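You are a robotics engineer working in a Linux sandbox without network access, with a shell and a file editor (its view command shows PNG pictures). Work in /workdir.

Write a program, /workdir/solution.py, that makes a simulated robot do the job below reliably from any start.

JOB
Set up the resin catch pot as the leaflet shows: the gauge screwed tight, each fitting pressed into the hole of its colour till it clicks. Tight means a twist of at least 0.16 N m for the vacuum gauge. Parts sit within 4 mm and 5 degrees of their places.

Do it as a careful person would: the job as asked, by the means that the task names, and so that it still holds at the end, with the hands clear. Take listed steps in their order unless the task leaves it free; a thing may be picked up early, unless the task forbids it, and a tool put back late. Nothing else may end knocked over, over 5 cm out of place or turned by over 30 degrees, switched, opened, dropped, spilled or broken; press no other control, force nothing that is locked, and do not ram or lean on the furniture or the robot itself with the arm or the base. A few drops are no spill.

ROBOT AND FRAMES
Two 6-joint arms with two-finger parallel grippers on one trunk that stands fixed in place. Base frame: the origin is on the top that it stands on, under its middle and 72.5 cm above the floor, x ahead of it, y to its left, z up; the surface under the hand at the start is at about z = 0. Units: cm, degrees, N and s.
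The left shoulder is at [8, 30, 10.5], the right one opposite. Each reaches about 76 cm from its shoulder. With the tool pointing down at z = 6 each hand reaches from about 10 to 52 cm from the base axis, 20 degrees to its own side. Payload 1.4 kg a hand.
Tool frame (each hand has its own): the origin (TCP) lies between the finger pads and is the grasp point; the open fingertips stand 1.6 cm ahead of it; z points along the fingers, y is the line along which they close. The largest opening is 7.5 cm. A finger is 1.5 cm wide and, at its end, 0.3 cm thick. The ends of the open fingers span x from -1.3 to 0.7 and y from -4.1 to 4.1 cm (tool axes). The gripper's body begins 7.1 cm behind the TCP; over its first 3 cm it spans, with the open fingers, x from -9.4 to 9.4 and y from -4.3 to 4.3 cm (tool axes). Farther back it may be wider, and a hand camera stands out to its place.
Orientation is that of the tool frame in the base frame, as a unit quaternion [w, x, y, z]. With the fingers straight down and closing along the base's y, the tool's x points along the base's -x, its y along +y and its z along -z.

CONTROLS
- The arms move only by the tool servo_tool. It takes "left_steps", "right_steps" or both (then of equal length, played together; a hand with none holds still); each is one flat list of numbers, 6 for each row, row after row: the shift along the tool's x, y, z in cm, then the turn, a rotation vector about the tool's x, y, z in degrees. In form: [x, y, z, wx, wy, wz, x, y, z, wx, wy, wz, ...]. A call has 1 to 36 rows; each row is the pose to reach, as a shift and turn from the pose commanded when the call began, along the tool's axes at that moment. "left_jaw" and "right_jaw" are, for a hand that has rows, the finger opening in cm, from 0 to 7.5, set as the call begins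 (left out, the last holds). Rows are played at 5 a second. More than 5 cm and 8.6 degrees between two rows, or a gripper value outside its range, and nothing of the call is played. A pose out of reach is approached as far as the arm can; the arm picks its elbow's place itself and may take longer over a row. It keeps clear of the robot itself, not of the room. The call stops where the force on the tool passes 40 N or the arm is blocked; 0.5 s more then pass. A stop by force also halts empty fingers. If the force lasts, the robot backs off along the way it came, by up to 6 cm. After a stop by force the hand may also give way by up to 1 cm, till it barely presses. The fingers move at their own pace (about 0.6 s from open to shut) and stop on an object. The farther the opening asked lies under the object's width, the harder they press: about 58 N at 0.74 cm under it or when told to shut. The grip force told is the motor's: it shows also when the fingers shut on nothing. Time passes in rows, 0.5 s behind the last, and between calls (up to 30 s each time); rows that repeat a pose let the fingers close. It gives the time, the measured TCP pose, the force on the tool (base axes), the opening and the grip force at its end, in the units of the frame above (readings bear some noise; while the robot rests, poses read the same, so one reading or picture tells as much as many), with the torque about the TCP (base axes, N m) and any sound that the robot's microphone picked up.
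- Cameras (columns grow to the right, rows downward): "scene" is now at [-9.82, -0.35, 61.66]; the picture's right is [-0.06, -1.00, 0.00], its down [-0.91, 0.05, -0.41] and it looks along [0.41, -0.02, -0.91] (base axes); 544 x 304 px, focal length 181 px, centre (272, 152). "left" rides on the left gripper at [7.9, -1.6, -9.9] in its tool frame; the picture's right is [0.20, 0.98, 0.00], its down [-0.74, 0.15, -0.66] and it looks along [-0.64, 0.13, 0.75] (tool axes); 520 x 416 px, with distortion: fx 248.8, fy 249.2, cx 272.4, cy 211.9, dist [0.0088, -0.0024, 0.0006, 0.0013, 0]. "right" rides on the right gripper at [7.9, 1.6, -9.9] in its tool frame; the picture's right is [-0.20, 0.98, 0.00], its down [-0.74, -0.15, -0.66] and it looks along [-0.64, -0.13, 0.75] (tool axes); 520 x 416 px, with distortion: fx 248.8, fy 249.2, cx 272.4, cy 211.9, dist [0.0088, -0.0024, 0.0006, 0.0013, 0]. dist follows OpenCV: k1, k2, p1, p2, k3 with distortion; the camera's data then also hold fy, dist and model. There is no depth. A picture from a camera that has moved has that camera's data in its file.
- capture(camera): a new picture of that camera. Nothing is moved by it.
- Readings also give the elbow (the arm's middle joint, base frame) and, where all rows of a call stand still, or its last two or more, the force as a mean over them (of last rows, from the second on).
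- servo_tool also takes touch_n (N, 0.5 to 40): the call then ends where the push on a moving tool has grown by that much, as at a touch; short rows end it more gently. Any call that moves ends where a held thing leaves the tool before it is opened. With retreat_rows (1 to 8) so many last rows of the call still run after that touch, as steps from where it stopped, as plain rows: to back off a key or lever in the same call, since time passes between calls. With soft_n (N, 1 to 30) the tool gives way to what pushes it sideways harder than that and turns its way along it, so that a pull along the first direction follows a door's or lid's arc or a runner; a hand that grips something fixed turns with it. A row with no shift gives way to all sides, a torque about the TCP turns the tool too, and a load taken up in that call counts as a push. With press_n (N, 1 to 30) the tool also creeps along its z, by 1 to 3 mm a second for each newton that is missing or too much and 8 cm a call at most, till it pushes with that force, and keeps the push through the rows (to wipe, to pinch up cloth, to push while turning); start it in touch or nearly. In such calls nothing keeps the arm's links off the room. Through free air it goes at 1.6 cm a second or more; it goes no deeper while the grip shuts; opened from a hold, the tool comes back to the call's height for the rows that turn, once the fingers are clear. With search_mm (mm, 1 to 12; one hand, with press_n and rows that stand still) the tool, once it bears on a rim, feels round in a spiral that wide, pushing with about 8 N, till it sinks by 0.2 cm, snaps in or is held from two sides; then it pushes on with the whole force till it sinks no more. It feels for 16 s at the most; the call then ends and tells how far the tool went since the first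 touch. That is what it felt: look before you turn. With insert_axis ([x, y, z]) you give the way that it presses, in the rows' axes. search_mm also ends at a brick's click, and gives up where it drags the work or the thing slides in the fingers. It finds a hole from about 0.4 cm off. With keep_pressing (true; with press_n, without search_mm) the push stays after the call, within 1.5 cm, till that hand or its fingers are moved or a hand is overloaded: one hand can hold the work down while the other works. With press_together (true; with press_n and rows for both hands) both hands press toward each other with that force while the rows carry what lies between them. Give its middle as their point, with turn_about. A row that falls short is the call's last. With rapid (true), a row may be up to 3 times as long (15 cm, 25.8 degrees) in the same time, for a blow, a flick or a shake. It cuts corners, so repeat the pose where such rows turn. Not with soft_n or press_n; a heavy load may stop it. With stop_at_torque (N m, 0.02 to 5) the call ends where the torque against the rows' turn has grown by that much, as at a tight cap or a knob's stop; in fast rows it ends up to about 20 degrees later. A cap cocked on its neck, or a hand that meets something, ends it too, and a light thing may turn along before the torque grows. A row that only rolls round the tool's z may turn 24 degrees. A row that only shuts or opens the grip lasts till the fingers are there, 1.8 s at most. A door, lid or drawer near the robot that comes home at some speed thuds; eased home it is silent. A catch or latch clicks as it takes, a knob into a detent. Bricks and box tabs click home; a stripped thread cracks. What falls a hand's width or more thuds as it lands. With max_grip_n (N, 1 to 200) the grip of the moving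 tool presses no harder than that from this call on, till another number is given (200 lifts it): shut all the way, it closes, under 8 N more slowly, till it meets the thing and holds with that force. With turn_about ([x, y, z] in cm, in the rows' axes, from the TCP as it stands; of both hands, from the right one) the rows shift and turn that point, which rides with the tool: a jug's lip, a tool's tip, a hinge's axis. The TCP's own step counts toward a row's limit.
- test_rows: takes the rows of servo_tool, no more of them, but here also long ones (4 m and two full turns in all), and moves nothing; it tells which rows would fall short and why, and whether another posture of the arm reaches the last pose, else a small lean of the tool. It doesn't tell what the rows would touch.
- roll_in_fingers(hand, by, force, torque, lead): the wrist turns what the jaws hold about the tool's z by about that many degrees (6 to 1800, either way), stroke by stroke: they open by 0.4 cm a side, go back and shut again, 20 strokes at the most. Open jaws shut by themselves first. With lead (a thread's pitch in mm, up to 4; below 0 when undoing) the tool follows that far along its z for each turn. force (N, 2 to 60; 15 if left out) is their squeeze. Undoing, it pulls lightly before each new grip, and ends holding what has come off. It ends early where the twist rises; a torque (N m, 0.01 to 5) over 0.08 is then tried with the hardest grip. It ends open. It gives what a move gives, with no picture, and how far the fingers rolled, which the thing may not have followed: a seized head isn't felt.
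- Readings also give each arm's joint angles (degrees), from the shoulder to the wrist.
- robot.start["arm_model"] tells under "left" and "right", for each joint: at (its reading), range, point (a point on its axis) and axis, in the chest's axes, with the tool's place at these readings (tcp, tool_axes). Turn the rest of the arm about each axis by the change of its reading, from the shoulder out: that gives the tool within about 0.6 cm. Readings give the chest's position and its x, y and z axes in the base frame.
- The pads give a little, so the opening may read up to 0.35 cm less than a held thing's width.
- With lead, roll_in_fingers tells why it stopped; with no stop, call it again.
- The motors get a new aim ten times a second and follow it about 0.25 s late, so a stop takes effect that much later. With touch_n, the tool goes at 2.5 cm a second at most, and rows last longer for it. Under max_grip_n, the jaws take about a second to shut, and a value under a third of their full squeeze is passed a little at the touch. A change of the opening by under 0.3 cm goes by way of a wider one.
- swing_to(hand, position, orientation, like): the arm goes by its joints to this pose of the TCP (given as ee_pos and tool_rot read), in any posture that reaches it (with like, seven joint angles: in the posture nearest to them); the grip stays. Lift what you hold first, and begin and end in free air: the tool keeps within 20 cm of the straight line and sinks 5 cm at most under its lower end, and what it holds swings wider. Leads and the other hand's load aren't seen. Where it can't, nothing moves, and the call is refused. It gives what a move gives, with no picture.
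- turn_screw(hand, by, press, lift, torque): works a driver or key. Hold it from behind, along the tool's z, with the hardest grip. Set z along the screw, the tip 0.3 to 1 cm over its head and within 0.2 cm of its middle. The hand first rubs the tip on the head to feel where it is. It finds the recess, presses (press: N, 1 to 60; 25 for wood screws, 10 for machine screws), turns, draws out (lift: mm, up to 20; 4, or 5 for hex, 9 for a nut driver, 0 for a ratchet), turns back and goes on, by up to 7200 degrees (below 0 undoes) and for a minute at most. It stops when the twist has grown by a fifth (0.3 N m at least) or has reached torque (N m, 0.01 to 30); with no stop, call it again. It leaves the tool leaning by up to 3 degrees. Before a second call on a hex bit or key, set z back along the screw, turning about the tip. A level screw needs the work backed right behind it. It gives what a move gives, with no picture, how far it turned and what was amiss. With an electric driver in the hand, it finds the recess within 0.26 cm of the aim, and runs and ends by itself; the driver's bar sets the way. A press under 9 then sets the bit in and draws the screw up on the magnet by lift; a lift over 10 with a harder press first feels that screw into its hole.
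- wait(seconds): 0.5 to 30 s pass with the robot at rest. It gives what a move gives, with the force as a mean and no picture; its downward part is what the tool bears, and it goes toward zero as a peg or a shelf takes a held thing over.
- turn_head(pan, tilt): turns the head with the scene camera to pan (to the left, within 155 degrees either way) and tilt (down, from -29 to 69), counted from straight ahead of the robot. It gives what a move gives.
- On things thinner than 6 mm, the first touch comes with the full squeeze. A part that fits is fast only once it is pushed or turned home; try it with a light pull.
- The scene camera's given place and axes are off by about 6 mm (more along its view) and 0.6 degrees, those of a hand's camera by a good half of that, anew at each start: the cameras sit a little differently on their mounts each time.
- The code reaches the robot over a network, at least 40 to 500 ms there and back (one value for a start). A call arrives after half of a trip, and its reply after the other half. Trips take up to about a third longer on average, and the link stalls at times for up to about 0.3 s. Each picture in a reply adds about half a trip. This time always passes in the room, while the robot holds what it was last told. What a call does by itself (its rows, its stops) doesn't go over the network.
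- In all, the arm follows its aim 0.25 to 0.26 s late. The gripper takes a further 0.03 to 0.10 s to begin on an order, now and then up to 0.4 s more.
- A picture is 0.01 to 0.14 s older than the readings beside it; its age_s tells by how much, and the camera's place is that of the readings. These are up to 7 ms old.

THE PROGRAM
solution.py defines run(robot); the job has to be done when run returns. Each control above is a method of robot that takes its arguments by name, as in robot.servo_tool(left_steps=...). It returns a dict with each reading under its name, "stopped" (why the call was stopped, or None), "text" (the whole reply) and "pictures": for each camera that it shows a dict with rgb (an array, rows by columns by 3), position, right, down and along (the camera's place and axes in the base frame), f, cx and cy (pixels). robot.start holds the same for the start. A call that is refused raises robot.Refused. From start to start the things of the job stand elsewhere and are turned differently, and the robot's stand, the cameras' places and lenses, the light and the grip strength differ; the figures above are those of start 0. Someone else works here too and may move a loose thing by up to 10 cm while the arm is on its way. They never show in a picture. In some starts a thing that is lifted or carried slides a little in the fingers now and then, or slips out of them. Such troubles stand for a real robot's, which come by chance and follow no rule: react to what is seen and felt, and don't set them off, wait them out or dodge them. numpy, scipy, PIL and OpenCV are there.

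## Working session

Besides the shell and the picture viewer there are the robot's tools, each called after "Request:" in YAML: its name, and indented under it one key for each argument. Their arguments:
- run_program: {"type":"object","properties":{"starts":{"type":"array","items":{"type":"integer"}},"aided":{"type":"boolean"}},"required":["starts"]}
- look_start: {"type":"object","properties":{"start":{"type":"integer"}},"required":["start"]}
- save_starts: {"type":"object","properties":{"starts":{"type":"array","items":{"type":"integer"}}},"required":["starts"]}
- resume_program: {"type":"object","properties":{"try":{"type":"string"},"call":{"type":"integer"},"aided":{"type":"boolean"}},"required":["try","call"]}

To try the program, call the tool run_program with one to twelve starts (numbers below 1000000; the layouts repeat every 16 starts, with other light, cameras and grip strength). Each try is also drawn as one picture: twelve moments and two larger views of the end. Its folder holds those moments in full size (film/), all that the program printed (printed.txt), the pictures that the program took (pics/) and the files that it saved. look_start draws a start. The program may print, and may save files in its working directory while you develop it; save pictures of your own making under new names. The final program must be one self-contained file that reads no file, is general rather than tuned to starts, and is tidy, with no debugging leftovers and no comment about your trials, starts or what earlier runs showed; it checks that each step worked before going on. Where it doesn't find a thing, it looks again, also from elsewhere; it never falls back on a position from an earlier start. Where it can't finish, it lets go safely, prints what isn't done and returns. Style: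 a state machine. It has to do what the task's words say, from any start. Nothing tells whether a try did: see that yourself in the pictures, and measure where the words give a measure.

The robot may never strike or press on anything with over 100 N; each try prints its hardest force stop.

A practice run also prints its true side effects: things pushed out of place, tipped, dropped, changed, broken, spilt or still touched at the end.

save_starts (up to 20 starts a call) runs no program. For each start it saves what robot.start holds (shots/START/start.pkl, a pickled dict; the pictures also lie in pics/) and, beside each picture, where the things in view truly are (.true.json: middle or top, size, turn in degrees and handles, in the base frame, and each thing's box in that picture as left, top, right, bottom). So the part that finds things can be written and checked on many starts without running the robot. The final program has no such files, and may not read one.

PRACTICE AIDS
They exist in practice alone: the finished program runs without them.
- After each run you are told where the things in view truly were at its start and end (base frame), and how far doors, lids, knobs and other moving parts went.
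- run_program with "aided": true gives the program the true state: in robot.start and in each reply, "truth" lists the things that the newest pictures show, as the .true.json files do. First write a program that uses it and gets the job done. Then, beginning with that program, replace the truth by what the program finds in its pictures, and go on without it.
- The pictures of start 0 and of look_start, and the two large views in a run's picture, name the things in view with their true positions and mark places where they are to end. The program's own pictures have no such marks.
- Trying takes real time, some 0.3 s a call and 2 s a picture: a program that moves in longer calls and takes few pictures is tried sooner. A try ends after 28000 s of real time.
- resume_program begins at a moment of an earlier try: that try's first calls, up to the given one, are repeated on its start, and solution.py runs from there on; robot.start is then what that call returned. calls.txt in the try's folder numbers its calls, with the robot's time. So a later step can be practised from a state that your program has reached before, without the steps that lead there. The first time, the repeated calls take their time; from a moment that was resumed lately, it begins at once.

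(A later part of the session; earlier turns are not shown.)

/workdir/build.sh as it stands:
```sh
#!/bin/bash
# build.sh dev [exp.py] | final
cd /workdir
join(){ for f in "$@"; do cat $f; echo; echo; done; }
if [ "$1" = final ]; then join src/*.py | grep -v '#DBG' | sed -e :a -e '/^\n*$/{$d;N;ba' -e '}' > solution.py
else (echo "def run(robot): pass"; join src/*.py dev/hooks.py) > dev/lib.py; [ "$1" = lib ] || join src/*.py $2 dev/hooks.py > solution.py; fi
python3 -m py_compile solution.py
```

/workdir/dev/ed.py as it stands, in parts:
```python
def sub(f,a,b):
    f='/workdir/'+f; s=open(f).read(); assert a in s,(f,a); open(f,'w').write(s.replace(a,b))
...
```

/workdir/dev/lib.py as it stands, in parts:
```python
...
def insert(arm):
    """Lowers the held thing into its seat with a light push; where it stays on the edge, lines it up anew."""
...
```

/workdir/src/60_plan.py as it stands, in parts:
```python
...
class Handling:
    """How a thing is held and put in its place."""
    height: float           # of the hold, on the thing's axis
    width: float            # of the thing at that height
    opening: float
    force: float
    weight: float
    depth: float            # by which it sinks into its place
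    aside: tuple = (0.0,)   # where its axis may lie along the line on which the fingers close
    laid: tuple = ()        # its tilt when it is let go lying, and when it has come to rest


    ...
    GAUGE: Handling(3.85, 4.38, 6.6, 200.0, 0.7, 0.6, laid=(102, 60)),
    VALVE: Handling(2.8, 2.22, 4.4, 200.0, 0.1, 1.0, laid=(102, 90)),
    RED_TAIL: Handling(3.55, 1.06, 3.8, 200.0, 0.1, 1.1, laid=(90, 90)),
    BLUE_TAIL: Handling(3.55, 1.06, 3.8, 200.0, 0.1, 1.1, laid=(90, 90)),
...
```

```bash
cd /workdir && cat src/50_find.py dev/hooks.py dev/c.py dev/ed.py dev/ut.py dev/lg.sh dev/mont.py
```

```text
# ---------------------------------------------------------------- finding things

def tint_masks(rgb):
    """For each colour by which a thing is spotted, how well each pixel shows it (0 to 255)."""
    hue, saturation, value = cv2.split(cv2.cvtColor(cv2.GaussianBlur(rgb.astype(np.float32), (0, 0), 0.6), cv2.COLOR_RGB2HSV))
    light = value / np.percentile(value, 60)

    def rising(values, low, high):
        return np.clip((values - low) / (high - low), 0, 1)

    def hued(middle, spread, least):
        return (rising(np.abs(wrapped(hue - middle)), 1.5 * spread, spread) * rising(saturation, 0.6 * least, least)
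                * rising(light, 0.15, 0.3))

    shade = np.log(value + 20)
    masks = {"red": hued(4, 11, 0.5), "blue": hued(221, 9, 0.58), "yellow": hued(49, 7, 0.5),
             "paper": hued(46, 20, 0.11) * rising(saturation, 0.42, 0.33),
             "black": rising(light, 0.6, 0.4),
             "black or white": rising(light, 0.55, 0.4) + rising(light, 1.15, 1.35) * rising(saturation, 0.16, 0.1),
             "edge": rising(np.hypot(cv2.Sobel(shade, -1, 1, 0), cv2.Sobel(shade, -1, 0, 1)), 0.1, 0.5),
             "bare": (np.maximum(hued(205, 30, 0.01), rising(saturation, 0.1, 0.06)) * rising(saturation, 0.5, 0.4)
                      * rising(light, 0.4, 0.55))}
    return {name: (255 * mask).astype(np.uint8) for name, mask in masks.items()}


def ring(tint, radius, height, weight):
    """Marks (tint, offset from the thing's core, weight) spread round a circle."""
    count = int(4 + 4 * radius)
    return [(tint, radius * level(360.0 * index / count) + height * UP, weight / count) for index in range(count)]


MARKS = {
    POT: (ring("edge", 6.3, POT_RIM, 1.0) + ring("edge", 2.5, 1.3, 0.4) + ring("edge", 4.8, POT_RIM, -0.6)
          + ring("edge", 8.2, POT_RIM, -0.4) + ring("red", 6.3, POT_RIM, -1.5)),
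    LID: [(tint, HOLES[name] + point, 0.4 * weight) for name, colour in ((VALVE, "yellow"), (RED_TAIL, "red"), (BLUE_TAIL, "blue"))
          for tint, point, weight in ring(colour, 1.05, LID_FACE, 1.0) + ring(colour, 2.4, LID_FACE, -1.5)]
         + ring("edge", 1.2, 2.5, 0.3) + ring("red", 6.8, LID_FACE, -1.0),
    SEAL: ring("red", 6.55, 1.1, 1.0) + ring("red", 4.5, 1.1, -1.0),
    CUP: ring("paper", 1.7, 0.0, 1.0) + ring("paper", 5.0, 0.0, -0.8),
    GAUGE: (ring("black", 1.8, -0.5, 0.6) + ring("black or white", 1.2, 0.0, 0.8) + ring("bare", 1.5, 0.0, -0.2)
            + ring("black", 4.2, 0.0, -1.2) + ring("black or white", 4.2, 0.0, -0.6)),
    VALVE: ring("yellow", 0.5, 0.0, 1.0) + ring("yellow", 3.0, 0.0, -2.0),
    RED_TAIL: ring("red", 0.5, 0.0, 1.0) + ring("red", 3.3, 0.0, -2.0),
    BLUE_TAIL: ring("blue", 0.5, 0.0, 1.0) + ring("blue", 3.3, 0.0, -2.0),
}
FINE = 0.35         # step of the grid on which things are spotted
REST_TILTS = {POT: [0], LID: [0], SEAL: [0], CUP: [0, 84.3, 180], GAUGE: [0, 60, 90, 180], VALVE: [0, 73, 90, 180],
              RED_TAIL: [0, 90, 180], BLUE_TAIL: [0, 90, 180]}


def mark_scores(name, views, cores):
    """For a grid of places how well the views show a thing's marks with its core there, and its best yaw."""
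    plans = {}
    for tint, rise in {(tint, point[2]) for tint, point, _ in MARKS[name]}:
        total, count = 0.0, 1e-3
        for view in views:
            pixels = view.project(cores + rise * UP)
            framed = view.frames(pixels)
            total, count = total + framed * (sample(view.tints[tint], pixels) / 255), count + framed
        plans[tint, rise] = cv2.GaussianBlur((total / count).astype(np.float32), (0, 0), 0.7)
    yaws = np.arange(0.0, 360, 10 if name == LID else 360)
    scores = np.array([sum(weight * np.roll(plans[tint, point[2]], np.round(-(rot_z(yaw) @ point)[:2] / FINE).astype(int), (0, 1))
                           for tint, point, weight in MARKS[name]) for yaw in yaws])
    return scores.max(0), yaws[scores.argmax(0)]


def guesses(name, views, grid, allowed):
    """Yields, for the likeliest spots of a grid first, the ways in which a thing may rest there."""
    shape = SHAPES[name]
    maps = {tilt: mark_scores(name, views, grid + shape.rest(0 * UP, tilt).at(shape.core)) for tilt in REST_TILTS[name]}
    best = np.max([scores for scores, _ in maps.values()], 0) * allowed
    while best.max() > 0.12:
        near, poses = norm(grid - grid.reshape(-1, 3)[best.argmax()], axis=-1) < 3, []
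        for tilt, (scores, yaws) in maps.items():
            peak = scores[near].argmax()
            poses += [shape.rest(grid[near][peak], tilt, yaw)
                      for yaw in (np.arange(0.0, 360, 45) if 0 < tilt < 180 else [yaws[near][peak]])]
        best[near] = 0
        yield poses


def best_views(name, pose, views, count):
    """The views that show a thing largest and most wholly."""
    shape = SHAPES[name]
    points = pose.at(shape.middle) + shape.radius * np.vstack([level(np.arange(0.0, 360, 45)), 0 * UP])
    worth = [view.scale(points[-1]) * np.mean(view.frames(view.project(points), 6) & ~view.hides(points, name)) ** 2 for view in views]
    return [views[index] for index in np.argsort(worth)[::-1][:count] if worth[index] > 0]


def overall(shares, views, pose):
    """One share for all views, in which the sharper ones count more."""
    weights = np.array([view.scale(pose.p) for view in views]) * ~np.isnan(shares)
    return np.nansum(weights * shares) / (weights.sum() + 1e-6)


def identify(name, starts, views):
    """Tries several resting poses of a thing; gives the best one, fitted, and its share of edges."""
    shape, fits = SHAPES[name], []
    for start in starts:
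        pose, shares = fit_pose(shape, views, start, resting(name, start), min(shape.radius, 1.5))
        fits.append((pose, overall(shares, views, pose)))
        if fits[0][1] > 0.85 and max(view.scale(pose.p) for view in views) > 7:
            break
    pose = max(fits, key=lambda fit: fit[1] + 0.04 * (fit[0].R[2, 2] > 0.9))[0]
    pose, shares = fit_pose(shape, views, pose, resting(name, pose), 0.4)
    log("identify", name, pose.at(shape.middle), pose.R[:, 2], shares, np.sort([fit[1] for fit in fits])[-3:])  #DBG
    return pose, overall(shares, views, pose)


def label_heading(pot, views):
    """The way that the pot's label faces: it is 70 degrees of wall that are paler than above and below."""
    out, votes, weights = level(np.arange(360.0)), 0.0, 30.0
    wall = pot.p + 6.5 * out + np.r_[2.3, 6.7, np.arange(3.1, 6, 0.1)][:, None, None] * UP
    for view in views:
        pixels = view.project(wall)
        shade = np.log(sample(view.rgb, pixels)[..., 0] + 10.0)
        facing = np.maximum((unit(view.pose.p - wall[15]) * out).sum(1), 0)
        weight = (facing * view.scale(pot.p)) ** 4 * view.frames(pixels).all(0) * ~view.hides(wall[0], POT) * ~view.hides(wall[1], POT)
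        votes += weight * np.clip((np.percentile(shade[2:], 85, 0) - shade[:2].max(0)) / 0.08 - 1, -1, 1)
        weights += weight
    return float(ndimage.uniform_filter1d(votes / weights, 71, mode="wrap").argmax())
import pickle as _pk, builtins as _bi, traceback as _tb
np.set_printoptions(precision=2,suppress=True,linewidth=220)
_REC=[]; _T=[0.0]; _LOGF=['log.txt']; _KEEP={}
def log(*a):
    with open(_LOGF[0],'a') as f: _bi.print(f'[{len(_REC)} {_T[0]:.0f}s]',*[round(float(x),2) if isinstance(x,(float,np.floating)) else x for x in a],file=f)
def print(*a): log('PRINT',*a)
class _Spy:
    def __init__(s,r): s._r=r; s.start=r.start; s.Refused=r.Refused
    def __getattr__(s,n):
        f=getattr(s._r,n)
        def g(**k):
            try: d=f(**k)
            except s.Refused as e: _REC.append((n,k,str(e))); log('REFUSED',n,e); raise
            _REC.append((n,k,d)); _T[0]=d.get('time_s',_T[0])
            ex=[l for l in d['text'].splitlines() if not l.startswith(('time_s','left_','right_','chest','head pan','taken','left joints allow','right joints allow'))]
            if ex or d['stopped']: log('REPLY',n,d['stopped'],ex)
            return d
        return g
def truth_of(d,name): return [t for t in d.get('truth',[]) if t['name']==name]
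_run=run
def run(robot):
    try: _run(_Spy(robot))
    except Exception as e: log("CRASH",_tb.format_exc()); _bi.print("CRASH",repr(e)[:100])
    finally:
        _pk.dump((robot.start,_REC),open('rec.pkl','wb')); _pk.dump(_KEEP,open('keep.pkl','wb'))
_FR=[1,0]
def true_now(name,near=None):
    "newest truth of a thing: centre in my frame, tilt, yaw"
    for n,k,d in _REC[::-1]:
        L=[] if isinstance(d,str) else truth_of(d,'hose tail' if 'tail' in name else name)
        if L:
            C=[(lambda z:np.array([z.real,z.imag,t['centre'][2]]))(_FR[0]*(t['centre'][0]+1j*t['centre'][1])+_FR[1]) for t in L]
            i=0 if near is None else int(np.argmin([norm(c-near) for c in C]))
            return C[i],L[i]['tilt'],L[i]['yaw']+np.degrees(np.angle(_FR[0]))
def truly(name,pose):
    m=pose.at(SHAPES[name].middle); t=true_now(name,m)
    return '' if t is None else '| true-mine %s tilt %d/%.0f'%(t[0]-m,t[1],angle_between(pose.R[:,2],UP))
def relative(name,b):
    sup,seat=SEATS[name]; t=true_now(name,b.things[name].p); u=true_now(sup)
    if t is None or u is None: return ''
    o=u[0]-(4.3 if sup==POT else 1.65)*UP+rot_z(u[2]+90)@seat
    return '| TRUE %s tilt %d yaw %d sup %d'%(t[0]-o-SHAPES[name].middle,t[1],wrapped(t[2]-u[2]),u[2])
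def _start():
    import os; return os.getcwd().split('start')[-1].split('_')[0]
def surveyed(job):
    b=job.bench; A=[];B=[]
    for n in (POT,CUP,SEAL,LID,GAUGE,VALVE):
        t=true_now(n)
        if t and n in b.things:
            m=b.things[n].at(SHAPES[n].middle)
            if norm(m-t[0])<3.5: A.append(t[0][0]+1j*t[0][1]); B.append(m[0]+1j*m[1])
    if len(A)>2: A=np.array(A);B=np.array(B); r=np.vdot(A-A.mean(),B-B.mean()); r/=abs(r); _FR[:]=r,B.mean()-r*A.mean()
    _KEEP.update(values=[a.errors.values for a in job.arms],balance=b.balance,heights=b.heights,frame=list(_FR),head=(job.head.p,job.head.R),things={n:(p.p,p.R) for n,p in b.things.items()})
    _pk.dump(_KEEP,open(f'/workdir/cache/k{_start()}.pkl','wb'))
def cached_survey(job):
    import os; f=f'/workdir/cache/k{_start()}.pkl'
    if not os.path.exists(f): return _survey(job)
    K=_pk.load(open(f,'rb')); K.pop('lag',0); _KEEP.update(K); b=job.bench; _FR[:]=K['frame']
    job.robot.turn_head(pan=0,tilt=55)
    for a in job.arms: a.sweep(RAISED,jaw=.3); a.fix_aim(); a.sweep(PARKED*a.mirror)
    for a,v in zip(job.arms,K['values']): a.errors.values=v
    b.balance=K['balance']; b.set_heights(K['heights']); b.things={n:Pose(*p) for n,p in K['things'].items()}; job.head=Pose(*K['head'])
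    job.missing=[n for n in MARKS if n not in b.things]
    return job.choose
_survey=Job.survey
if 'CACHED' in globals(): Job.survey=cached_survey
CACHED = True
def sub(f,a,b):
    f='/workdir/'+f; s=open(f).read(); assert a in s,(f,a); open(f,'w').write(s.replace(a,b))
def cut(f,a,b,new):
    f='/workdir/'+f; s=open(f).read(); i=s.index(a); j=s.index(b,i) if b else len(s); open(f,'w').write(s[:i]+new+s[j:])
import sys,pickle,glob,json,time
sys.path.insert(0,'/workdir/dev')
import lib
from lib import *
from builtins import print
from mont import mont
lib.log=lambda *a: print(*a)
def unpack(d):
    v=View.__new__(View)
    for k,x in d.items(): setattr(v,k,Pose(*x) if isinstance(x,tuple) else unpack(x) if isinstance(x,dict) else x)
    return v
def crop(v,c,rad,size=460,img=None,flip=True):
    u=v.project(np.array(c,float)); r=rad*v.focal[0]/v.pose.local(np.array(c,float))[2]; s=size/(2*r)*(-1 if flip and v.side else 1)
    M=np.array([[s,0,size/2-s*u[0]],[0,s,size/2-s*u[1]]])
    return cv2.warpAffine(v.rgb[...,::-1] if img is None else img,M,(size,size),flags=cv2.INTER_CUBIC),M
def dots(im,M,px,col=(0,255,0),r=1):
    for p in np.reshape(px,(-1,2))@M[:,:2].T+M[:,2]:
        if np.all(np.abs(p)<1e4): cv2.circle(im,(int(p[0]*16),int(p[1]*16)),int(r*16),col,-1,cv2.LINE_AA,4)
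def out(ims,cols,scale=1,labels=None,name='a'): cv2.imwrite(f'/workdir/tmp/{name}.png',mont(ims,cols,scale,labels))
class Fake:
    def __init__(s,start): s.start=start
    def capture(s,camera): return s.nxt
def replay_views(run):
    "all captures of a run as Views (uncalibrated arms)"
    import os
    if os.path.exists(run+'/rec.pkl'): start,rec=pickle.load(open(run+'/rec.pkl','rb')); rec=[r[2] for r in rec]
    else:
        rec=[r[4] for r in pickle.load(open(run+'/log.pkl','rb'))]; start=pickle.load(open('/workdir/shots/'+run.split('start')[-1]+'/start.pkl','rb'))
    f=Fake(start); B=Bench(); arms={s:Arm(f,s,B) for s in SIDE}; V=[]
    for d in rec:
        if isinstance(d,str): continue
        if 'time_s' in d: [a.read(d) for a in arms.values()]
        for c in d['pictures']:
            f.nxt=d; V.append(View(d["pictures"][c],B) if c=='scene' else arms[c].look())
    return list(arms.values()),V
def show(v,shape,pose,size=300,zoom=1.15):
    im,M=crop(v,pose.at(shape.height/2*UP),zoom*np.hypot(shape.radius,shape.height/2),size)
    p,n,c=shape.edges(v,pose); dots(im,M,v.project(pose.p+p@pose.R.T),r=.6); return im
SETS=[0,1,2,3,5,7,9,10,12,13,14,15]
def load(s):
    arms,V,P,T,(r,o)=pickle.load(open(f'/workdir/cache/{s}.pkl','rb'))
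    for L in T.values():
        for t in L:
            z=r*(t['centre'][0]+1j*t['centre'][1])+o; t['c']=np.array([z.real,z.imag,t['centre'][2]]); t['yaw']+=np.degrees(np.angle(r))
    def red(t):
        return np.median([sample(v.rgb,v.project(t['c'])[None,None])[0,0]@[1.,0,-1] for v in V if v.frames(v.project(t['c']))])
    tl=sorted(T['hose tail'],key=red); T[BLUE_TAIL],T[RED_TAIL]=[tl[0]],[tl[1]]
    return arms,V,P,T
def rerun(run):
    "views of a cached-calibration run, with the truth at each"
    s=run.split('start')[-1].split('_')[0]; run='/workdir/runs/'+run; arms,V=replay_views(run); K=pickle.load(open(run+'/keep.pkl','rb'))
    if 'values' in K:
        b=Bench(); b.balance=K['balance']; b.set_heights(K['heights']); vals=K['values']; lib._FR[:]=K.get('frame',[1,0])
    else:
        A,_,_,_,fr=pickle.load(open(f'/workdir/cache/{s}.pkl','rb')); b=pickle.load(open(f'/workdir/cache/b{s}.pkl','rb')); lib._FR[:]=fr; vals=[a.errors.values for a in A]
    for a,c in zip(arms,vals): a.errors.values=c; a.bench=b
    rec=pickle.load(open(run+'/rec.pkl','rb'))[1]; idx=[i for i,r in enumerate(rec) if r[0]=='capture']
    for v,i in zip(V,idx):
        v.bench=b; v.rec=rec[:i+1]
        if v.side: v.place(arms[v.side=='right'])
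    return arms,{i+1:v for v,i in zip(V,idx)},b
def tpose(v,name,near=None):
    lib._REC[:]=v.rec; c,t,y=true_now(name,near); return Pose(c-SHAPES[name].middle,rot_z(y+90.))
#!/bin/bash
# lg.sh RUN pattern [width]
for d in /workdir/runs/$1*; do echo "== $(basename $d)"; grep -E "${2:-SETBACK|CRASH|Error|PRINT|placed|plan}" $d/log.txt | sed -e 's/  */ /g' -e 's/\[ /[/g' -e 's/ \]/]/g' -e 's/hose tail/t/;s/vacuum //;s/bleed //;s/liner //;s/rim //;s/pot lid/lid/;s/catch //' | cut -c1-${3:-140}; done
import sys,cv2,numpy as np
# mont.py out cols scale rot files...
def mont(ims,cols,scale=1,labels=None):
    H=max(i.shape[0] for i in ims); W=max(i.shape[1] for i in ims)
    o=[]
    for k,i in enumerate(ims):
        c=np.zeros((H,W,3),np.uint8); c[:i.shape[0],:i.shape[1]]=i
        if scale!=1: c=cv2.resize(c,None,fx=scale,fy=scale,interpolation=cv2.INTER_CUBIC if scale>1 else cv2.INTER_AREA)
        if labels: cv2.putText(c,str(labels[k]),(3,13),0,0.45,(0,0,0),3); cv2.putText(c,str(labels[k]),(3,13),0,0.45,(0,255,255),1)
        o.append(c)
    while len(o)%cols: o.append(o[0]*0)
    return np.vstack([np.hstack(o[k:k+cols]) for k in range(0,len(o),cols)])
if __name__=='__main__':
    out,cols,scale,rot=sys.argv[1],int(sys.argv[2]),float(sys.argv[3]),int(sys.argv[4])
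    fs=sys.argv[5:]; ims=[cv2.imread(f) for f in fs]
    if rot: ims=[i[::-1,::-1] for i in ims]
    cv2.imwrite(out,mont(ims,cols,scale,[f.split('/')[-1][:-4] for f in fs]))
```

```bash
cd /workdir && python3 - <<'E'
import sys; sys.path.insert(0,'dev')
from ed import *
sub('src/60_plan.py',"""    aside: tuple = (0.0,)   # where""","""    slack: float = 0.0      # by which it may stay above its place under a light push
    aside: tuple = (0.0,)   # where""")
sub('src/60_plan.py',"0.1, 1.0, laid=(102, 90)","0.1, 1.0, 0.4, laid=(102, 90)")
sub('src/60_plan.py',"0.1, 1.1, laid=(90, 90)","0.1, 1.1, 0.4, laid=(90, 90)")
E
./build.sh dev dev/c.py
```

```text
(no output)
```

Request:
run_program:
  starts: [0,7]
  aided: true

```text
start 0: the program ran to its end; ended at 662 s after 369 calls; force stops 0; side effects: none; picture: runs/014_start0/film.png
truly, at the start (base frame, cm): catch pot middle [25.8, 16.4, 4.3], turned -88.0 degrees; liner cup middle [40.8, 11.1, 3.3], turned -144.0 degrees; rim seal middle [19.7, -2.7, 0.7], turned 24.0 degrees; pot lid middle [40.5, -2.1, 1.7], turned -88.0 degrees; vacuum gauge middle [34.7, -28.4, 2.4], turned -71.0 degrees; hose tail middle [47.7, -17.2, 2.3], turned -96.0 degrees; hose tail middle [13.3, -20.9, 2.3], turned -79.0 degrees; bleed valve middle [55.1, -21.6, 1.8], turned 9.0 degrees; fittings block middle [31.8, -17.5, 0.9], turned -90.0 degrees; balsa core block middle [31.8, -44.5, 1.0], turned -93.0 degrees; leaflet middle [59.5, 13.0, 13.3], turned -90.0 degrees; foam core block middle [20.8, -54.0, 1.0], turned -95.0 degrees; plywood hard point middle [9.8, -44.5, 1.0], turned -94.0 degrees; cover nut middle [22.8, 60.0, 1.2], turned -90.0 degrees; light cover middle [36.8, 66.0, 1.0],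 turned -90.0 degrees; plywood hard point middle [9.8, -54.0, 1.0], turned -86.0 degrees
truly, at the end (base frame, cm): catch pot middle [25.8, 16.4, 4.3], turned -88.0 degrees; liner cup middle [25.9, 16.3, 4.2], turned -142.0 degrees; rim seal middle [25.7, 16.4, 8.3], turned 54.0 degrees; pot lid middle [25.6, 16.6, 10.0], turned -91.0 degrees; vacuum gauge middle [25.6, 16.6, 13.0], turned 15.0 degrees; hose tail middle [24.9, 21.3, 11.2], turned -125.0 degrees; hose tail middle [24.7, 11.8, 11.2], turned 98.0 degrees; bleed valve middle [30.4, 16.5, 10.7], turned 160.0 degrees; foam core block middle [20.8, -44.5, 1.0], turned -85.0 degrees; foam core block middle [20.8, -54.0, 1.0], turned -95.0 degrees; balsa core block middle [31.8, -44.5, 1.0], turned -93.0 degrees; balsa core block middle [31.8, -54.0, 1.0], turned -87.0 degrees; plywood hard point middle [9.8, -44.5, 1.0], turned -94.0 degrees; plywood hard point middle [9.8, -54.0, 1.0], turned -86.0 degrees; light cover middle [36.8, 66.0, 1.0], turned -90.0 degrees; fittings block middle [31.8, -17.5, 0.9], turned -90.0 degrees

start 7: the program ran to its end; ended at 1019 s after 436 calls; force stops 0; side effects: none; picture: runs/014_start7/film.png
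truly, at the start (base frame, cm): catch pot middle [37.5, 15.8, 4.3], turned -110.0 degrees; liner cup middle [33.1, 34.0, 3.3], turned 36.0 degrees; rim seal middle [20.5, -3.7, 0.7], turned -82.0 degrees; pot lid middle [41.3, -3.0, 1.7], turned -90.0 degrees; vacuum gauge middle [25.9, -28.1, 2.4], turned 79.0 degrees; hose tail middle [18.4, 9.4, 2.3], turned -50.0 degrees; hose tail middle [46.7, -16.6, 2.3], turned -52.0 degrees; bleed valve middle [7.9, -12.2, 1.8], turned -91.0 degrees; fittings block middle [31.8, -17.5, 0.9], turned -90.0 degrees; balsa core block middle [31.8, -44.5, 1.0], turned -93.0 degrees; leaflet middle [59.5, 13.0, 13.3], turned -90.0 degrees; balsa core block middle [31.8, -54.0, 1.0], turned -87.0 degrees; foam core block middle [20.8, -54.0, 1.0], turned -95.0 degrees; plywood hard point middle [9.8, -44.5, 1.0], turned -94.0 degrees; cover nut middle [22.8, 60.0, 1.2], turned -90.0 degrees; light cover middle [36.8, 66.0, 1.0], turned -90.0 degrees
truly, at the end (base frame, cm): catch pot middle [37.5, 15.8, 4.3], turned -110.0 degrees; liner cup middle [37.6, 15.9, 4.2], turned 14.0 degrees; rim seal middle [37.5, 15.7, 8.3], turned -39.0 degrees; pot lid middle [37.4, 15.6, 10.0], turned -90.0 degrees; vacuum gauge middle [25.8, -27.7, 2.4], turned 71.0 degrees; hose tail middle [18.4, 9.4, 2.3], turned -50.0 degrees; hose tail middle [46.7, -16.6, 2.3], turned -52.0 degrees; bleed valve middle [7.9, -12.2, 1.8], turned -91.0 degrees; foam core block middle [20.8, -54.0, 1.0], turned -95.0 degrees; foam core block middle [20.8, -44.5, 1.0], turned -85.0 degrees; balsa core block middle [31.8, -54.0, 1.0], turned -87.0 degrees; balsa core block middle [31.8, -44.5, 1.0], turned -93.0 degrees; light cover middle [36.8, 66.0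, 1.0], turned -90.0 degrees; fittings block middle [31.8, -17.5, 0.9], turned -90.0 degrees; leaflet middle [51.7, -79.0, 13.3], turned -90.0 degrees
```

```bash
cd /workdir && dev/lg.sh 014_start0 'SETBACK|CRASH|PRINT|placed|plan|down|press|wrench|turn|skew|moved|REPLY|CLICK' 190
```

```text
== 014_start0
[8 14s] moved? {'atch pot': 0.74, 'lid': 0.7, 'seal': 0.97, 'iner cup': 0.82, 'um gauge': 0.74, 'ed valve': 0.95, 'ose tail': 0.98}
[8 14s] plan cup left lean 17.5 bite 0.0 cost 2.11 home
[28 48s] down cup [-0.03 -0. 0.11] [0.4 -0.3 3.6] | TRUE [0.1 -0.1 0.02] tilt 0 yaw -54 sup -88
[32 54s] placed cup | TRUE [0.1 -0.1 0.02] tilt 0 yaw -54 sup -88
[33 54s] moved? {'atch pot': 0.8, 'lid': 0.71, 'seal': 0.96, 'um gauge': 0.74, 'ed valve': 0.93, 'ose tail': 0.97}
[33 54s] plan seal left lean 15.0 bite 0.8 cost 2.51 home
[51 84s] down seal [-0.02 -0.05 -0.04] [1.2 -0.4 3.1] | TRUE [-0.1 -0.1 -0.] tilt 0 yaw 142 sup -88
[55 90s] placed seal | TRUE [-0.1 -0.1 -0.] tilt 0 yaw 142 sup -88
[56 90s] moved? {'atch pot': 0.72, 'lid': 0.71, 'um gauge': 0.74, 'ed valve': 0.94, 'ose tail': 0.97}
[56 90s] plan lid left lean 15.0 bite 0.3 cost 1.77 home
[78 122s] down lid [-0. 0.01 -0.03] [1. -2.1 1.7] | TRUE [-0.1 -0.1 -0.01] tilt 0 yaw -2 sup -88
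[82 128s] placed lid | TRUE [-0.1 -0.1 -0.01] tilt 0 yaw -2 sup -88
[83 128s] moved? {'atch pot': 0.77, 'um gauge': 0.74, 'ed valve': 0.95, 'ose tail': 0.97}
[83 128s] plan gauge right lean 30.0 bite 0.0 cost 2.98 home
[103 162s] down gauge [0.01 0.08 0.13] [1.2 3.6 7.] | TRUE [0. 0. 0.] tilt 0 yaw 93 sup -90
[107 167s] placed gauge | TRUE [0. 0. 0.] tilt 0 yaw 93 sup -90
[108 167s] moved? {'atch pot': 0.86, 'ed valve': nan, 'ose tail': nan}
[108 167s] wrench left 75.0 15.0
[122 201s] turn [0.17 0.2 0.16 0.15 0.13 0.18 0.09] [0.03 0.03 0.08] [-2.7 1.4 1.1] [0.06 -0.07 -0.07] | TRUE [0. 0. -0.1] tilt 0 yaw -56 sup -90
[134 226s] turn [0.19 0.22 0.21 0.19 0.19 0.2 0.18] [0.05 -0.34 0.07] [-3.3 0.1 11.] [0.07 -0.03 -0.08] | TRUE [0. 0. -0.1] tilt 0 yaw 154 sup -90
[146 252s] turn [0.24 0.16 0.18 0.15 0.15 0.2 0.13] [-0.2 -0.68 0.06] [-4.5 1.4 9.6] [0.08 -0.01 -0.13] | TRUE [0. 0. -0.2] tilt 0 yaw 4 sup -90
[158 278s] turn [0.24 0.18 0.19 0.17 0.2 0.1 0.16] [-0.13 -0.49 0.04] [-3.7 1.5 10.7] [0.09 -0.02 -0.04] | TRUE [0. 0. -0.2] tilt 0 yaw -145 sup -91
[170 303s] turn [0.21 0.15 0.17 0.17 0.2 0.15 0.18] [0.01 -0.52 0.07] [-4.7 0.6 10.] [0.07 -0.03 -0.14] | TRUE [0. 0. -0.3] tilt 0 yaw 65 sup -90
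[182 328s] turn [0.19 0.2 0.25 0.19 0.2 0.17 0.14] [-0.16 -0.47 0.1] [-3.2 1.4 10.] [0.12 0.01 -0.08] | TRUE [0. 0. -0.3] tilt 0 yaw -85 sup -90
[194 354s] turn [0.14 0.22 0.23 0.19 0.24 0.16 0.21] [-0.17 -0.35 0.08] [-3.3 0.2 11.] [0.13 0.03 -0.08] | TRUE [0. 0. -0.4] tilt 0 yaw 126 sup -91
[200 369s] turn [0.4] [0.26 0.27 0.26] [1.8 -2.3 17.5] [-0.02 0.05 -0.07] | TRUE [-0.1 0. -0.4] tilt 0 yaw 106 sup -90
[203 372s] skew 0.48 | TRUE [0. 0. -0.01] tilt 0 yaw -2 sup -88
[205 375s] moved? {'atch pot': 0.69, 'ed valve': 0.94, 'ose tail': 0.97}
[205 375s] plan valve right lean 32.5 bite 0.0 cost 9.24 (array([20., -2., 0.]), array([0., 0., 1.]))
[225 407s] moved? {'atch pot': 0.85, 'ed valve': nan, 'ose tail': 0.9}
[225 407s] plan valve left lean 7.5 bite 0.0 cost 3.92 home
[245 444s] down valve [0.19 0.15 0.4] [0.9 -0.1 4.9] | TRUE [-0.1 -0.02 0.6] tilt 2 yaw -109 sup -91
[247 448s] press 5 [0.19 0.16 0.39] [-1. 0.7 1.7] | TRUE [-0.1 -0.02 0.6] tilt 2 yaw -109 sup -91
[248 449s] press 8 [0.19 0.18 0.16] [-3.8 -0.8 3.3] | TRUE [-0.1 -0.02 0.4] tilt 2 yaw -109 sup -91
[249 451s] press 11 [0.19 0.18 0.2] [3. -2.1 4.] | TRUE [-0.1 -0.02 0.4] tilt 2 yaw -109 sup -91
[250 452s] press 14 [0.19 0.19 0.17] [2.1 -1.3 7.2] | TRUE [-0.1 -0.02 0.4] tilt 2 yaw -109 sup -91
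[251 454s] press 17 [0.17 0.22 0.15] [-0.2 -0.2 6.3] | TRUE [-0.1 -0.02 0.4] tilt 2 yaw -109 sup -91
[252 455s] press 20 [0.16 0.23 0.11] [1.7 -0.4 7.9] | TRUE [-0.1 -0.02 0.4] tilt 2 yaw -109 sup -91
[253 457s] press 24 [0.15 0.27 -0.04] [1.5 -1.7 10.8] | TRUE [-0.1 -0.02 0.2] tilt 2 yaw -109 sup -91
[254 458s] REPLY servo_tool None ['heard: snap']
[254 458s] press 28 [0.11 0.31 -0.46] [0.5 -0.8 14.] | TRUE [-0.1 -0.02 -0.1] tilt 1 yaw -109 sup -91
[254 458s] NO CLICK
[258 464s] placed valve | TRUE [0. -0.02 -0.1] tilt 1 yaw -108 sup -91
[259 464s] moved? {'atch pot': 0.73, 'ose tail': 0.98}
[259 464s] plan blue t left lean 50.0 bite 0.3 cost 9.4 (array([36., -1., 0.]), array([0., 0., 1.]))
[263 475s] REPLY servo_tool None ["left hand out of reach, approached as far as the arm can: row 1 (row 1: the arm would meet the robot's body; short by 0.3 cm and 1.0 degrees)"]
[263 475s] SETBACK the left arm was stopped: out of reach
[267 479s] moved? {'atch pot': 0.62, 'ose tail': nan}
[267 479s] plan blue t left lean 50.0 bite 0.3 cost 9.4 (array([36., -1., 0.]), array([0., 0., 1.]))
[273 494s] SETBACK the blue t is not where it was
[276 497s] moved? {'atch pot': 0.74, 'ose tail': nan}
[283 514s] moved? {'atch pot': 0.74, 'ose tail': 0.82}
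[283 514s] plan blue t left lean -45.0 bite 0.8 cost 11.53 (array([29., -2., 0.]), array([0., 0., 1.]))
[304 548s] moved? {'atch pot': 0.79, 'ose tail': nan}
[304 548s] plan blue t right lean 25.0 bite 0.3 cost 3.61 home
[321 578s] down blue t [-0.01 -0.09 -0.12] [2. 4.5 1.7] | TRUE [-0.08 -0.09 0.1] tilt 4 yaw -170 sup -91
[323 581s] press 5 [-0.02 -0.13 -0.26] [2.5 4.6 2.1] | TRUE [-0.08 -0.19 0.] tilt 4 yaw -170 sup -91
[324 583s] press 8 [-0.05 -0.14 -0.31] [1.1 2.3 1.7] | TRUE [-0.08 -0.19 0.] tilt 4 yaw -170 sup -91
[325 584s] press 11 [-0.06 -0.22 -0.36] [-0.1 0.6 0.4] | TRUE [-0.08 -0.19 0.] tilt 4 yaw -170 sup -91
[326 586s] REPLY servo_tool None ['heard: snap']
[326 586s] press 14 [-0.03 -0.14 -0.5] [0.7 2.8 4.1] | TRUE [-0.08 -0.09 -0.1] tilt 4 yaw -170 sup -91
[327 587s] press 17 [-0.1 -0.35 -0.61] [0.6 3.7 9.7] | TRUE [-0.08 -0.09 -0.1] tilt 4 yaw -171 sup -91
[328 588s] press 20 [-0.11 -0.34 -0.66] [-0.1 1. 12.1] | TRUE [0.02 -0.09 -0.1] tilt 4 yaw -171 sup -91
[329 590s] press 24 [-0.14 -0.4 -0.77] [-1.2 -0.4 14.9] | TRUE [0.02 -0.09 -0.1] tilt 4 yaw -171 sup -91
[330 592s] press 28 [-0.17 -0.45 -0.86] [0.7 0.9 18.7] | TRUE [0.02 -0.09 -0.1] tilt 3 yaw -171 sup -91
[330 592s] NO CLICK
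[334 597s] placed blue t | TRUE [0.02 -0.09 -0.1] tilt 0 yaw -171 sup -91
[335 597s] moved? {'atch pot': 0.8, 'ose tail': nan}
[335 597s] plan red t left lean 42.5 bite 0.3 cost 8.13 home
[355 637s] down red t [-0.03 -0.08 0.3] [1.1 -0.4 1.5] | TRUE [-0.15 -0.04 0.2] tilt 1 yaw -34 sup -91
[357 641s] press 5 [0.06 0.01 0.18] [3. -1. 2.4] | TRUE [-0.15 -0.04 0.1] tilt 1 yaw -35 sup -91
[358 642s] press 8 [0.08 0.06 0.01] [0.1 -1.8 0.8] | TRUE [-0.15 -0.04 0.] tilt 0 yaw -35 sup -91
[359 643s] press 11 [0.05 0.16 -0.03] [2.4 -1.5 1.5] | TRUE [-0.15 -0.04 0.] tilt 0 yaw -35 sup -91
[360 645s] press 14 [0.01 0.21 -0.05] [2.9 -2.3 3.6] | TRUE [-0.15 0.06 0.] tilt 0 yaw -35 sup -91
[361 646s] press 17 [-0.03 0.27 -0.09] [3.3 -2.6 3.8] | TRUE [-0.15 0.06 -0.1] tilt 0 yaw -35 sup -91
[362 648s] REPLY servo_tool None ['heard: snap']
[362 648s] press 20 [-0.09 0.44 -0.21] [0.6 -1.2 8.4] | TRUE [-0.05 -0.04 -0.1] tilt 0 yaw -34 sup -91
[363 649s] press 24 [-0.1 0.49 -0.25] [2.8 -0.6 13.7] | TRUE [0.05 -0.04 -0.1] tilt 0 yaw -34 sup -91
[364 651s] press 28 [-0.12 0.55 -0.42] [2.1 -1.8 15.] | TRUE [0.05 -0.04 -0.1] tilt 0 yaw -34 sup -91
[364 651s] NO CLICK
[368 656s] placed red t | TRUE [0.05 -0.04 -0.1] tilt 0 yaw -34 sup -91
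```

View /workdir/runs/014_start0/film.png

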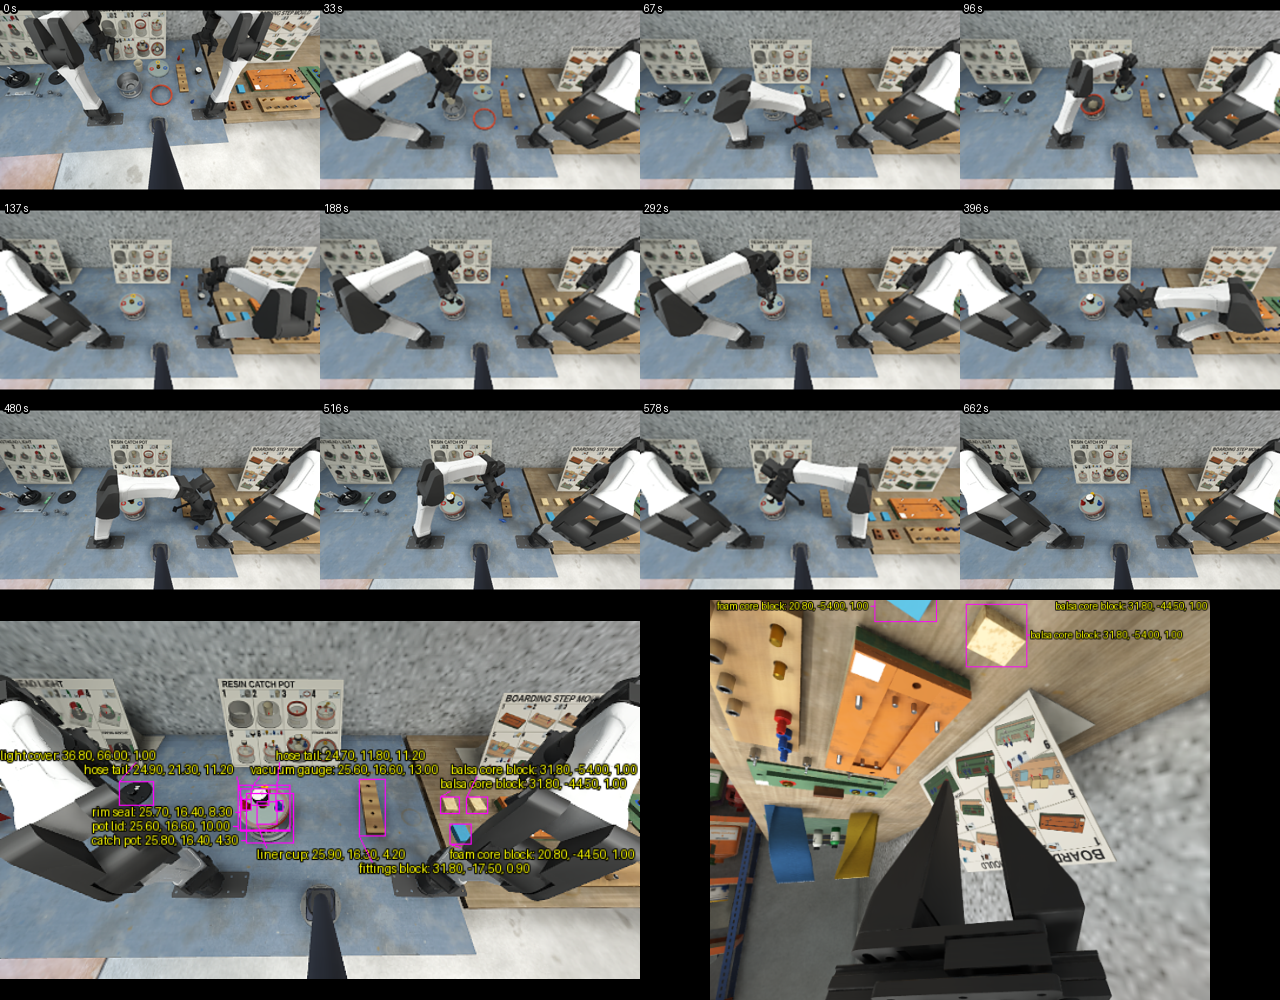

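```bash
cd /workdir && dev/lg.sh 014_start7 'SETBACK|CRASH|PRINT|placed|plan|down|press|wrench|turn|skew|REPLY|CLICK|found|STATE (search|recover)' 190 | head -90
```

```text
== 014_start7
[8 13s] plan cup left lean 17.5 bite 0.0 cost 2.1 home
[28 42s] down cup [-0.05 0.02 0.16] [0. -1.2 5.4] | TRUE [0.1 0.1 0.02] tilt 0 yaw 124 sup -110
[32 47s] placed cup | TRUE [0.1 0.1 0.02] tilt 0 yaw 124 sup -110
[33 47s] plan seal left lean 15.0 bite 0.8 cost 2.52 home
[51 74s] down seal [-0.01 -0.02 -0.07] [-4.7 1.2 -0.4] | TRUE [-0.1 0. -0.] tilt 0 yaw 72 sup -110
[55 78s] placed seal | TRUE [-0.1 0. -0.] tilt 0 yaw 72 sup -110
[56 78s] plan lid left lean 17.5 bite 0.3 cost 1.79 home
[72 99s] down lid [0.07 -0.04 -0.06] [-1.2 1.7 -2.2] | TRUE [0.1 -0. -0.01] tilt 0 yaw 20 sup -110
[76 104s] placed lid | TRUE [0.1 -0. -0.01] tilt 0 yaw 20 sup -110
[77 104s] plan gauge right lean 40.0 bite 0.0 cost 6.13 home
[87 121s] REPLY servo_tool stopped in row 5 (right hand): the held thing left the tool; the commanded pose is now the measured one ['stopped in row 5 (right hand): the held thing left the to
[87 121s] SETBACK the right arm was stopped: stopped in row 5 (right hand): the held thing left the tool; the commanded pose is now the measured one
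[87 121s] STATE recover gauge
[92 126s] STATE search gauge
[98 137s] found gauge 0.9 [25.93 -27.99 -0.01] | true-mine [0.07 -0.03 0.01] tilt 0/0
[99 137s] plan gauge right lean 40.0 bite 0.0 cost 6.13 home
[119 164s] SETBACK the lid is not where it was
[119 164s] STATE recover gauge
[133 184s] STATE search gauge
[197 364s] SETBACK the lid cannot be found
[197 364s] STATE recover gauge
[200 370s] STATE search gauge
[254 520s] SETBACK the lid cannot be found
[254 520s] STATE recover gauge
[257 526s] STATE search gauge
[315 687s] SETBACK the lid cannot be found
[315 687s] STATE recover gauge
[318 692s] STATE search gauge
[376 853s] SETBACK the lid cannot be found
[376 853s] STATE recover gauge
[379 860s] STATE search gauge
[433 1008s] SETBACK the lid cannot be found
[433 1008s] STATE recover gauge
[436 1019s] PRINT Not done: the gauge.
[436 1019s] PRINT Not done: the valve.
[436 1019s] PRINT Not done: the blue t.
[436 1019s] PRINT Not done: the red t.
```

```bash
cd /workdir && awk -F'[[ ]' '$2>=56 && $2<=121' runs/014_start7/log.txt | grep -v settle | sed -e 's/  */ /g' -e 's/\[ /[/g' -e 's/ \]/]/g' | cut -c1-220
```

```text
[56 78s] moved? {'atch pot': 0.76, 'pot lid': 0.84, 'um gauge': 0.75, 'ed valve': 0.76, 'ose tail': 0.97}
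[56 78s] STATE pick pot lid
[56 78s] plan pot lid left lean 17.5 bite 0.3 cost 1.79 home
[56 78s] route left 0.3 4 [4.1 2.6]
[58 82s] sight pot lid [0.02 -0.07 0.] [-0. -0.04 0.02] [0.94] | true-mine [-0. 0.11 0.11] tilt 0/0
[61 85s] sight pot lid [0. -0.01 0.09] [-0.1 -0.1 0.04] [0.9 0.94] | true-mine [-0. 0.11 0.02] tilt 0/0
[62 86s] grip 2.54 60.3 [-0.14 -0.04 0.06]
[64 88s] in hand pot lid [-0.01 -0.08 -0.04] [0.19 -0.05 -0.11] [0.9] 2.54 | true-mine [0.01 0.13 0.03] tilt 0/0
[64 88s] STATE place pot lid
[64 88s] route left 0.3 4 [1.61 2.35]
[66 92s] in hand pot lid [-0. -0. 0.] [-0.06 -0.03 0.01] [0.89] 2.54 | true-mine [-0.05 0.11 0.12] tilt 1/1
[66 92s] sight catch pot [0. 0. 0.] [0. 0. 0.] [nan] | true-mine [-0.06 0.02 0.11] tilt 0/0
[68 94s] in hand pot lid [0. 0. -0.] [-0.03 0.04 -0.03] [0.89] 2.54 | true-mine [-0.07 0.09 -0.05] tilt 0/0
[68 94s] sight catch pot [0. 0. 0.] [0. 0. 0.] [nan nan] | true-mine [-0.06 0.02 0.11] tilt 0/0
[72 99s] in hand pot lid [0. 0. -0.] [-0.02 0.02 -0.] [0.9] 2.54 | true-mine [-0.03 0.07 0.09] tilt 0/0
[72 99s] sight catch pot [0. 0. 0.] [0. 0. 0.] [nan nan] | true-mine [-0.06 0.02 0.11] tilt 0/0
[72 99s] down pot lid [0.07 -0.04 -0.06] [-1.2 1.7 -2.2] | TRUE [0.1 -0. -0.01] tilt 0 yaw 20 sup -110
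[76 104s] sight pot lid [0.04 -0.01 -0.09] [0.03 0.12 -0.21] [0.92] | true-mine [-0.01 0.05 0.12] tilt 0/0
[76 104s] placed pot lid | TRUE [0.1 -0. -0.01] tilt 0 yaw 20 sup -110
[76 104s] STATE choose pot lid
[77 104s] moved? {'atch pot': 0.88, 'um gauge': 0.76, 'ed valve': 0.74, 'ose tail': 0.97}
[77 104s] STATE pick vacuum gauge
[77 104s] plan vacuum gauge right lean 40.0 bite 0.0 cost 6.13 home
[77 104s] route left 1.19 2 [3.89 4.1]
[78 108s] route right 0.22 2 [4.1 2.55]
[80 111s] sight vacuum gauge [-0.03 0.03 -0.03] [0.05 0.07 -0.] [0.82] | true-mine [0.05 -0.08 0.03] tilt 0/0
[83 114s] sight vacuum gauge [0.02 -0.01 -0.04] [0.06 0.02 -0.] [0.69 0.81] | true-mine [0.03 -0.07 0.07] tilt 0/0
[86 119s] grip 4.27 60.3 [-0.01 -0.08 0.09]
[87 121s] REPLY servo_tool stopped in row 5 (right hand): the held thing left the tool; the commanded pose is now the measured one ['stopped in row 5 (right hand): the held thing left the tool; the commanded pose is now 
[87 121s] SETBACK the right arm was stopped: stopped in row 5 (right hand): the held thing left the tool; the commanded pose is now the measured one
[87 121s] STATE recover vacuum gauge
[90 125s] route right 0.3 2 [3.36 2.7]
[91 126s] STATE choose vacuum gauge
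[92 126s] moved? {'atch pot': 0.74, 'um gauge': nan, 'ed valve': 0.78, 'ose tail': 0.97}
[92 126s] STATE search vacuum gauge
[92 126s] route right 0.3 2 [0.54 4.1]
[94 130s] route right 1.4 2 [4.1 4.1]
[96 133s] route right 0.02 2 [4.1 3.25]
[98 137s] identify vacuum gauge [25.93 -27.99 2.39] [0. -0. 1.] [0.95 0.89 0.74] [0.9]
[98 137s] found vacuum gauge 0.9 [25.93 -27.99 -0.01] | true-mine [0.07 -0.03 0.01] tilt 0/0
[98 137s] STATE choose vacuum gauge
[99 137s] moved? {'atch pot': 0.74, 'um gauge': nan, 'ed valve': 0.77, 'ose tail': 0.97}
[99 137s] STATE pick vacuum gauge
[99 137s] plan vacuum gauge right lean 40.0 bite 0.0 cost 6.13 home
[99 137s] route right 0.03 2 [3.06 2.69]
[101 141s] sight vacuum gauge [0.01 -0.01 -0.02] [0.04 0.05 -0.] [0.77] | true-mine [0.05 -0.01 0.03] tilt 0/0
[104 144s] sight vacuum gauge [0.02 0.03 -0.05] [0.03 0.05 -0.] [0.71 0.78] | true-mine [0.03 -0.05 0.08] tilt 0/0
[106 148s] grip 4.25 60.3 [-0.12 0.14 0.02]
[108 149s] in hand vacuum gauge [-0.03 -0.05 -0.02] [0.54 -0.27 -1.79] [0.64] 4.25 | true-mine [0.01 -0. 0.08] tilt 2/2
[108 149s] STATE place vacuum gauge
[108 149s] route right 0.18 2 [2.5 2.2]
[110 153s] in hand vacuum gauge [0. 0. -0.] [0.03 0.01 -0.09] [0.67] 4.25 | true-mine [-0.03 0.06 -0.05] tilt 1/1
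[110 153s] sight pot lid [0.01 0.06 0.01] [-0.02 0.05 0.11] [0.86] | true-mine [-0.03 -0.01 0.11] tilt 0/0
[112 155s] in hand vacuum gauge [-0.06 -0.01 0.05] [-0.04 -0.87 0.12] [0.57] 4.25 | true-mine [-0.1 -0.01 -0.14] tilt 1/0
[112 155s] sight pot lid [0.16 0.09 0.2] [0.01 0.01 -0.13] [0.78 0.71] | true-mine [-0.09 -0. -0.09] tilt 1/0
[119 164s] in hand vacuum gauge [-0. 0. 0.01] [-0.05 -0.07 0.16] [0.59] 4.25 | true-mine [-0.07 0.07 0.06] tilt 0/1
[119 164s] sight pot lid [-0.05 -0.02 -0.04] [-0.32 0.26 -0.11] [0.14 0.82] | true-mine [-0.35 -0.29 -0.05] tilt 0/1
[119 164s] SETBACK the pot lid is not where it was
[119 164s] STATE recover vacuum gauge
[121 168s] route right 0.3 2 [4.1 2.69]
```

```bash
cd /workdir && ls runs/014_start7/pics | grep png | head -50 | tr '\n' ' '; sed -n 84,90p runs/014_start7/calls.txt | cut -c1-200
```

```text
000_left.png 000_right.png 000_scene.png 010_scene.png 012_left.png 016_left.png 020_left.png 022_left.png 025_left.png 035_left.png 039_left.png 040_scene.png 042_left.png 046_left.png 051_left.png 054_left.png 056_left.png 062_left.png 067_left.png 068_scene.png 070_left.png 074_left.png 077_left.png 080_left.png 082_left.png 087_left.png 092_left.png 093_scene.png 097_right.png 100_right.png 111_scene.png 113_scene.png 115_right.png 118_right.png 119_scene.png 121_right.png 124_right.png 129_right.png 131_right.png 134_right.png 142_right.png 146_right.png 149_right.png 158_scene.png 160_scene.png 162_left.png 164_left.png 168_right.png 170_right.png 173_right.png 84 116.0 s servo_tool
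85 117.2 s servo_tool
86 118.6 s servo_tool
87 121.1 s servo_tool
88 122.3 s servo_tool
89 124.1 s servo_tool
90 124.9 s swing_to
```

```bash
cd /workdir
python3 dev/mont.py tmp/a.png 3 0.8 1 runs/014_start7/pics/{131,134,142}_right.png
```

```text
(no output)
```

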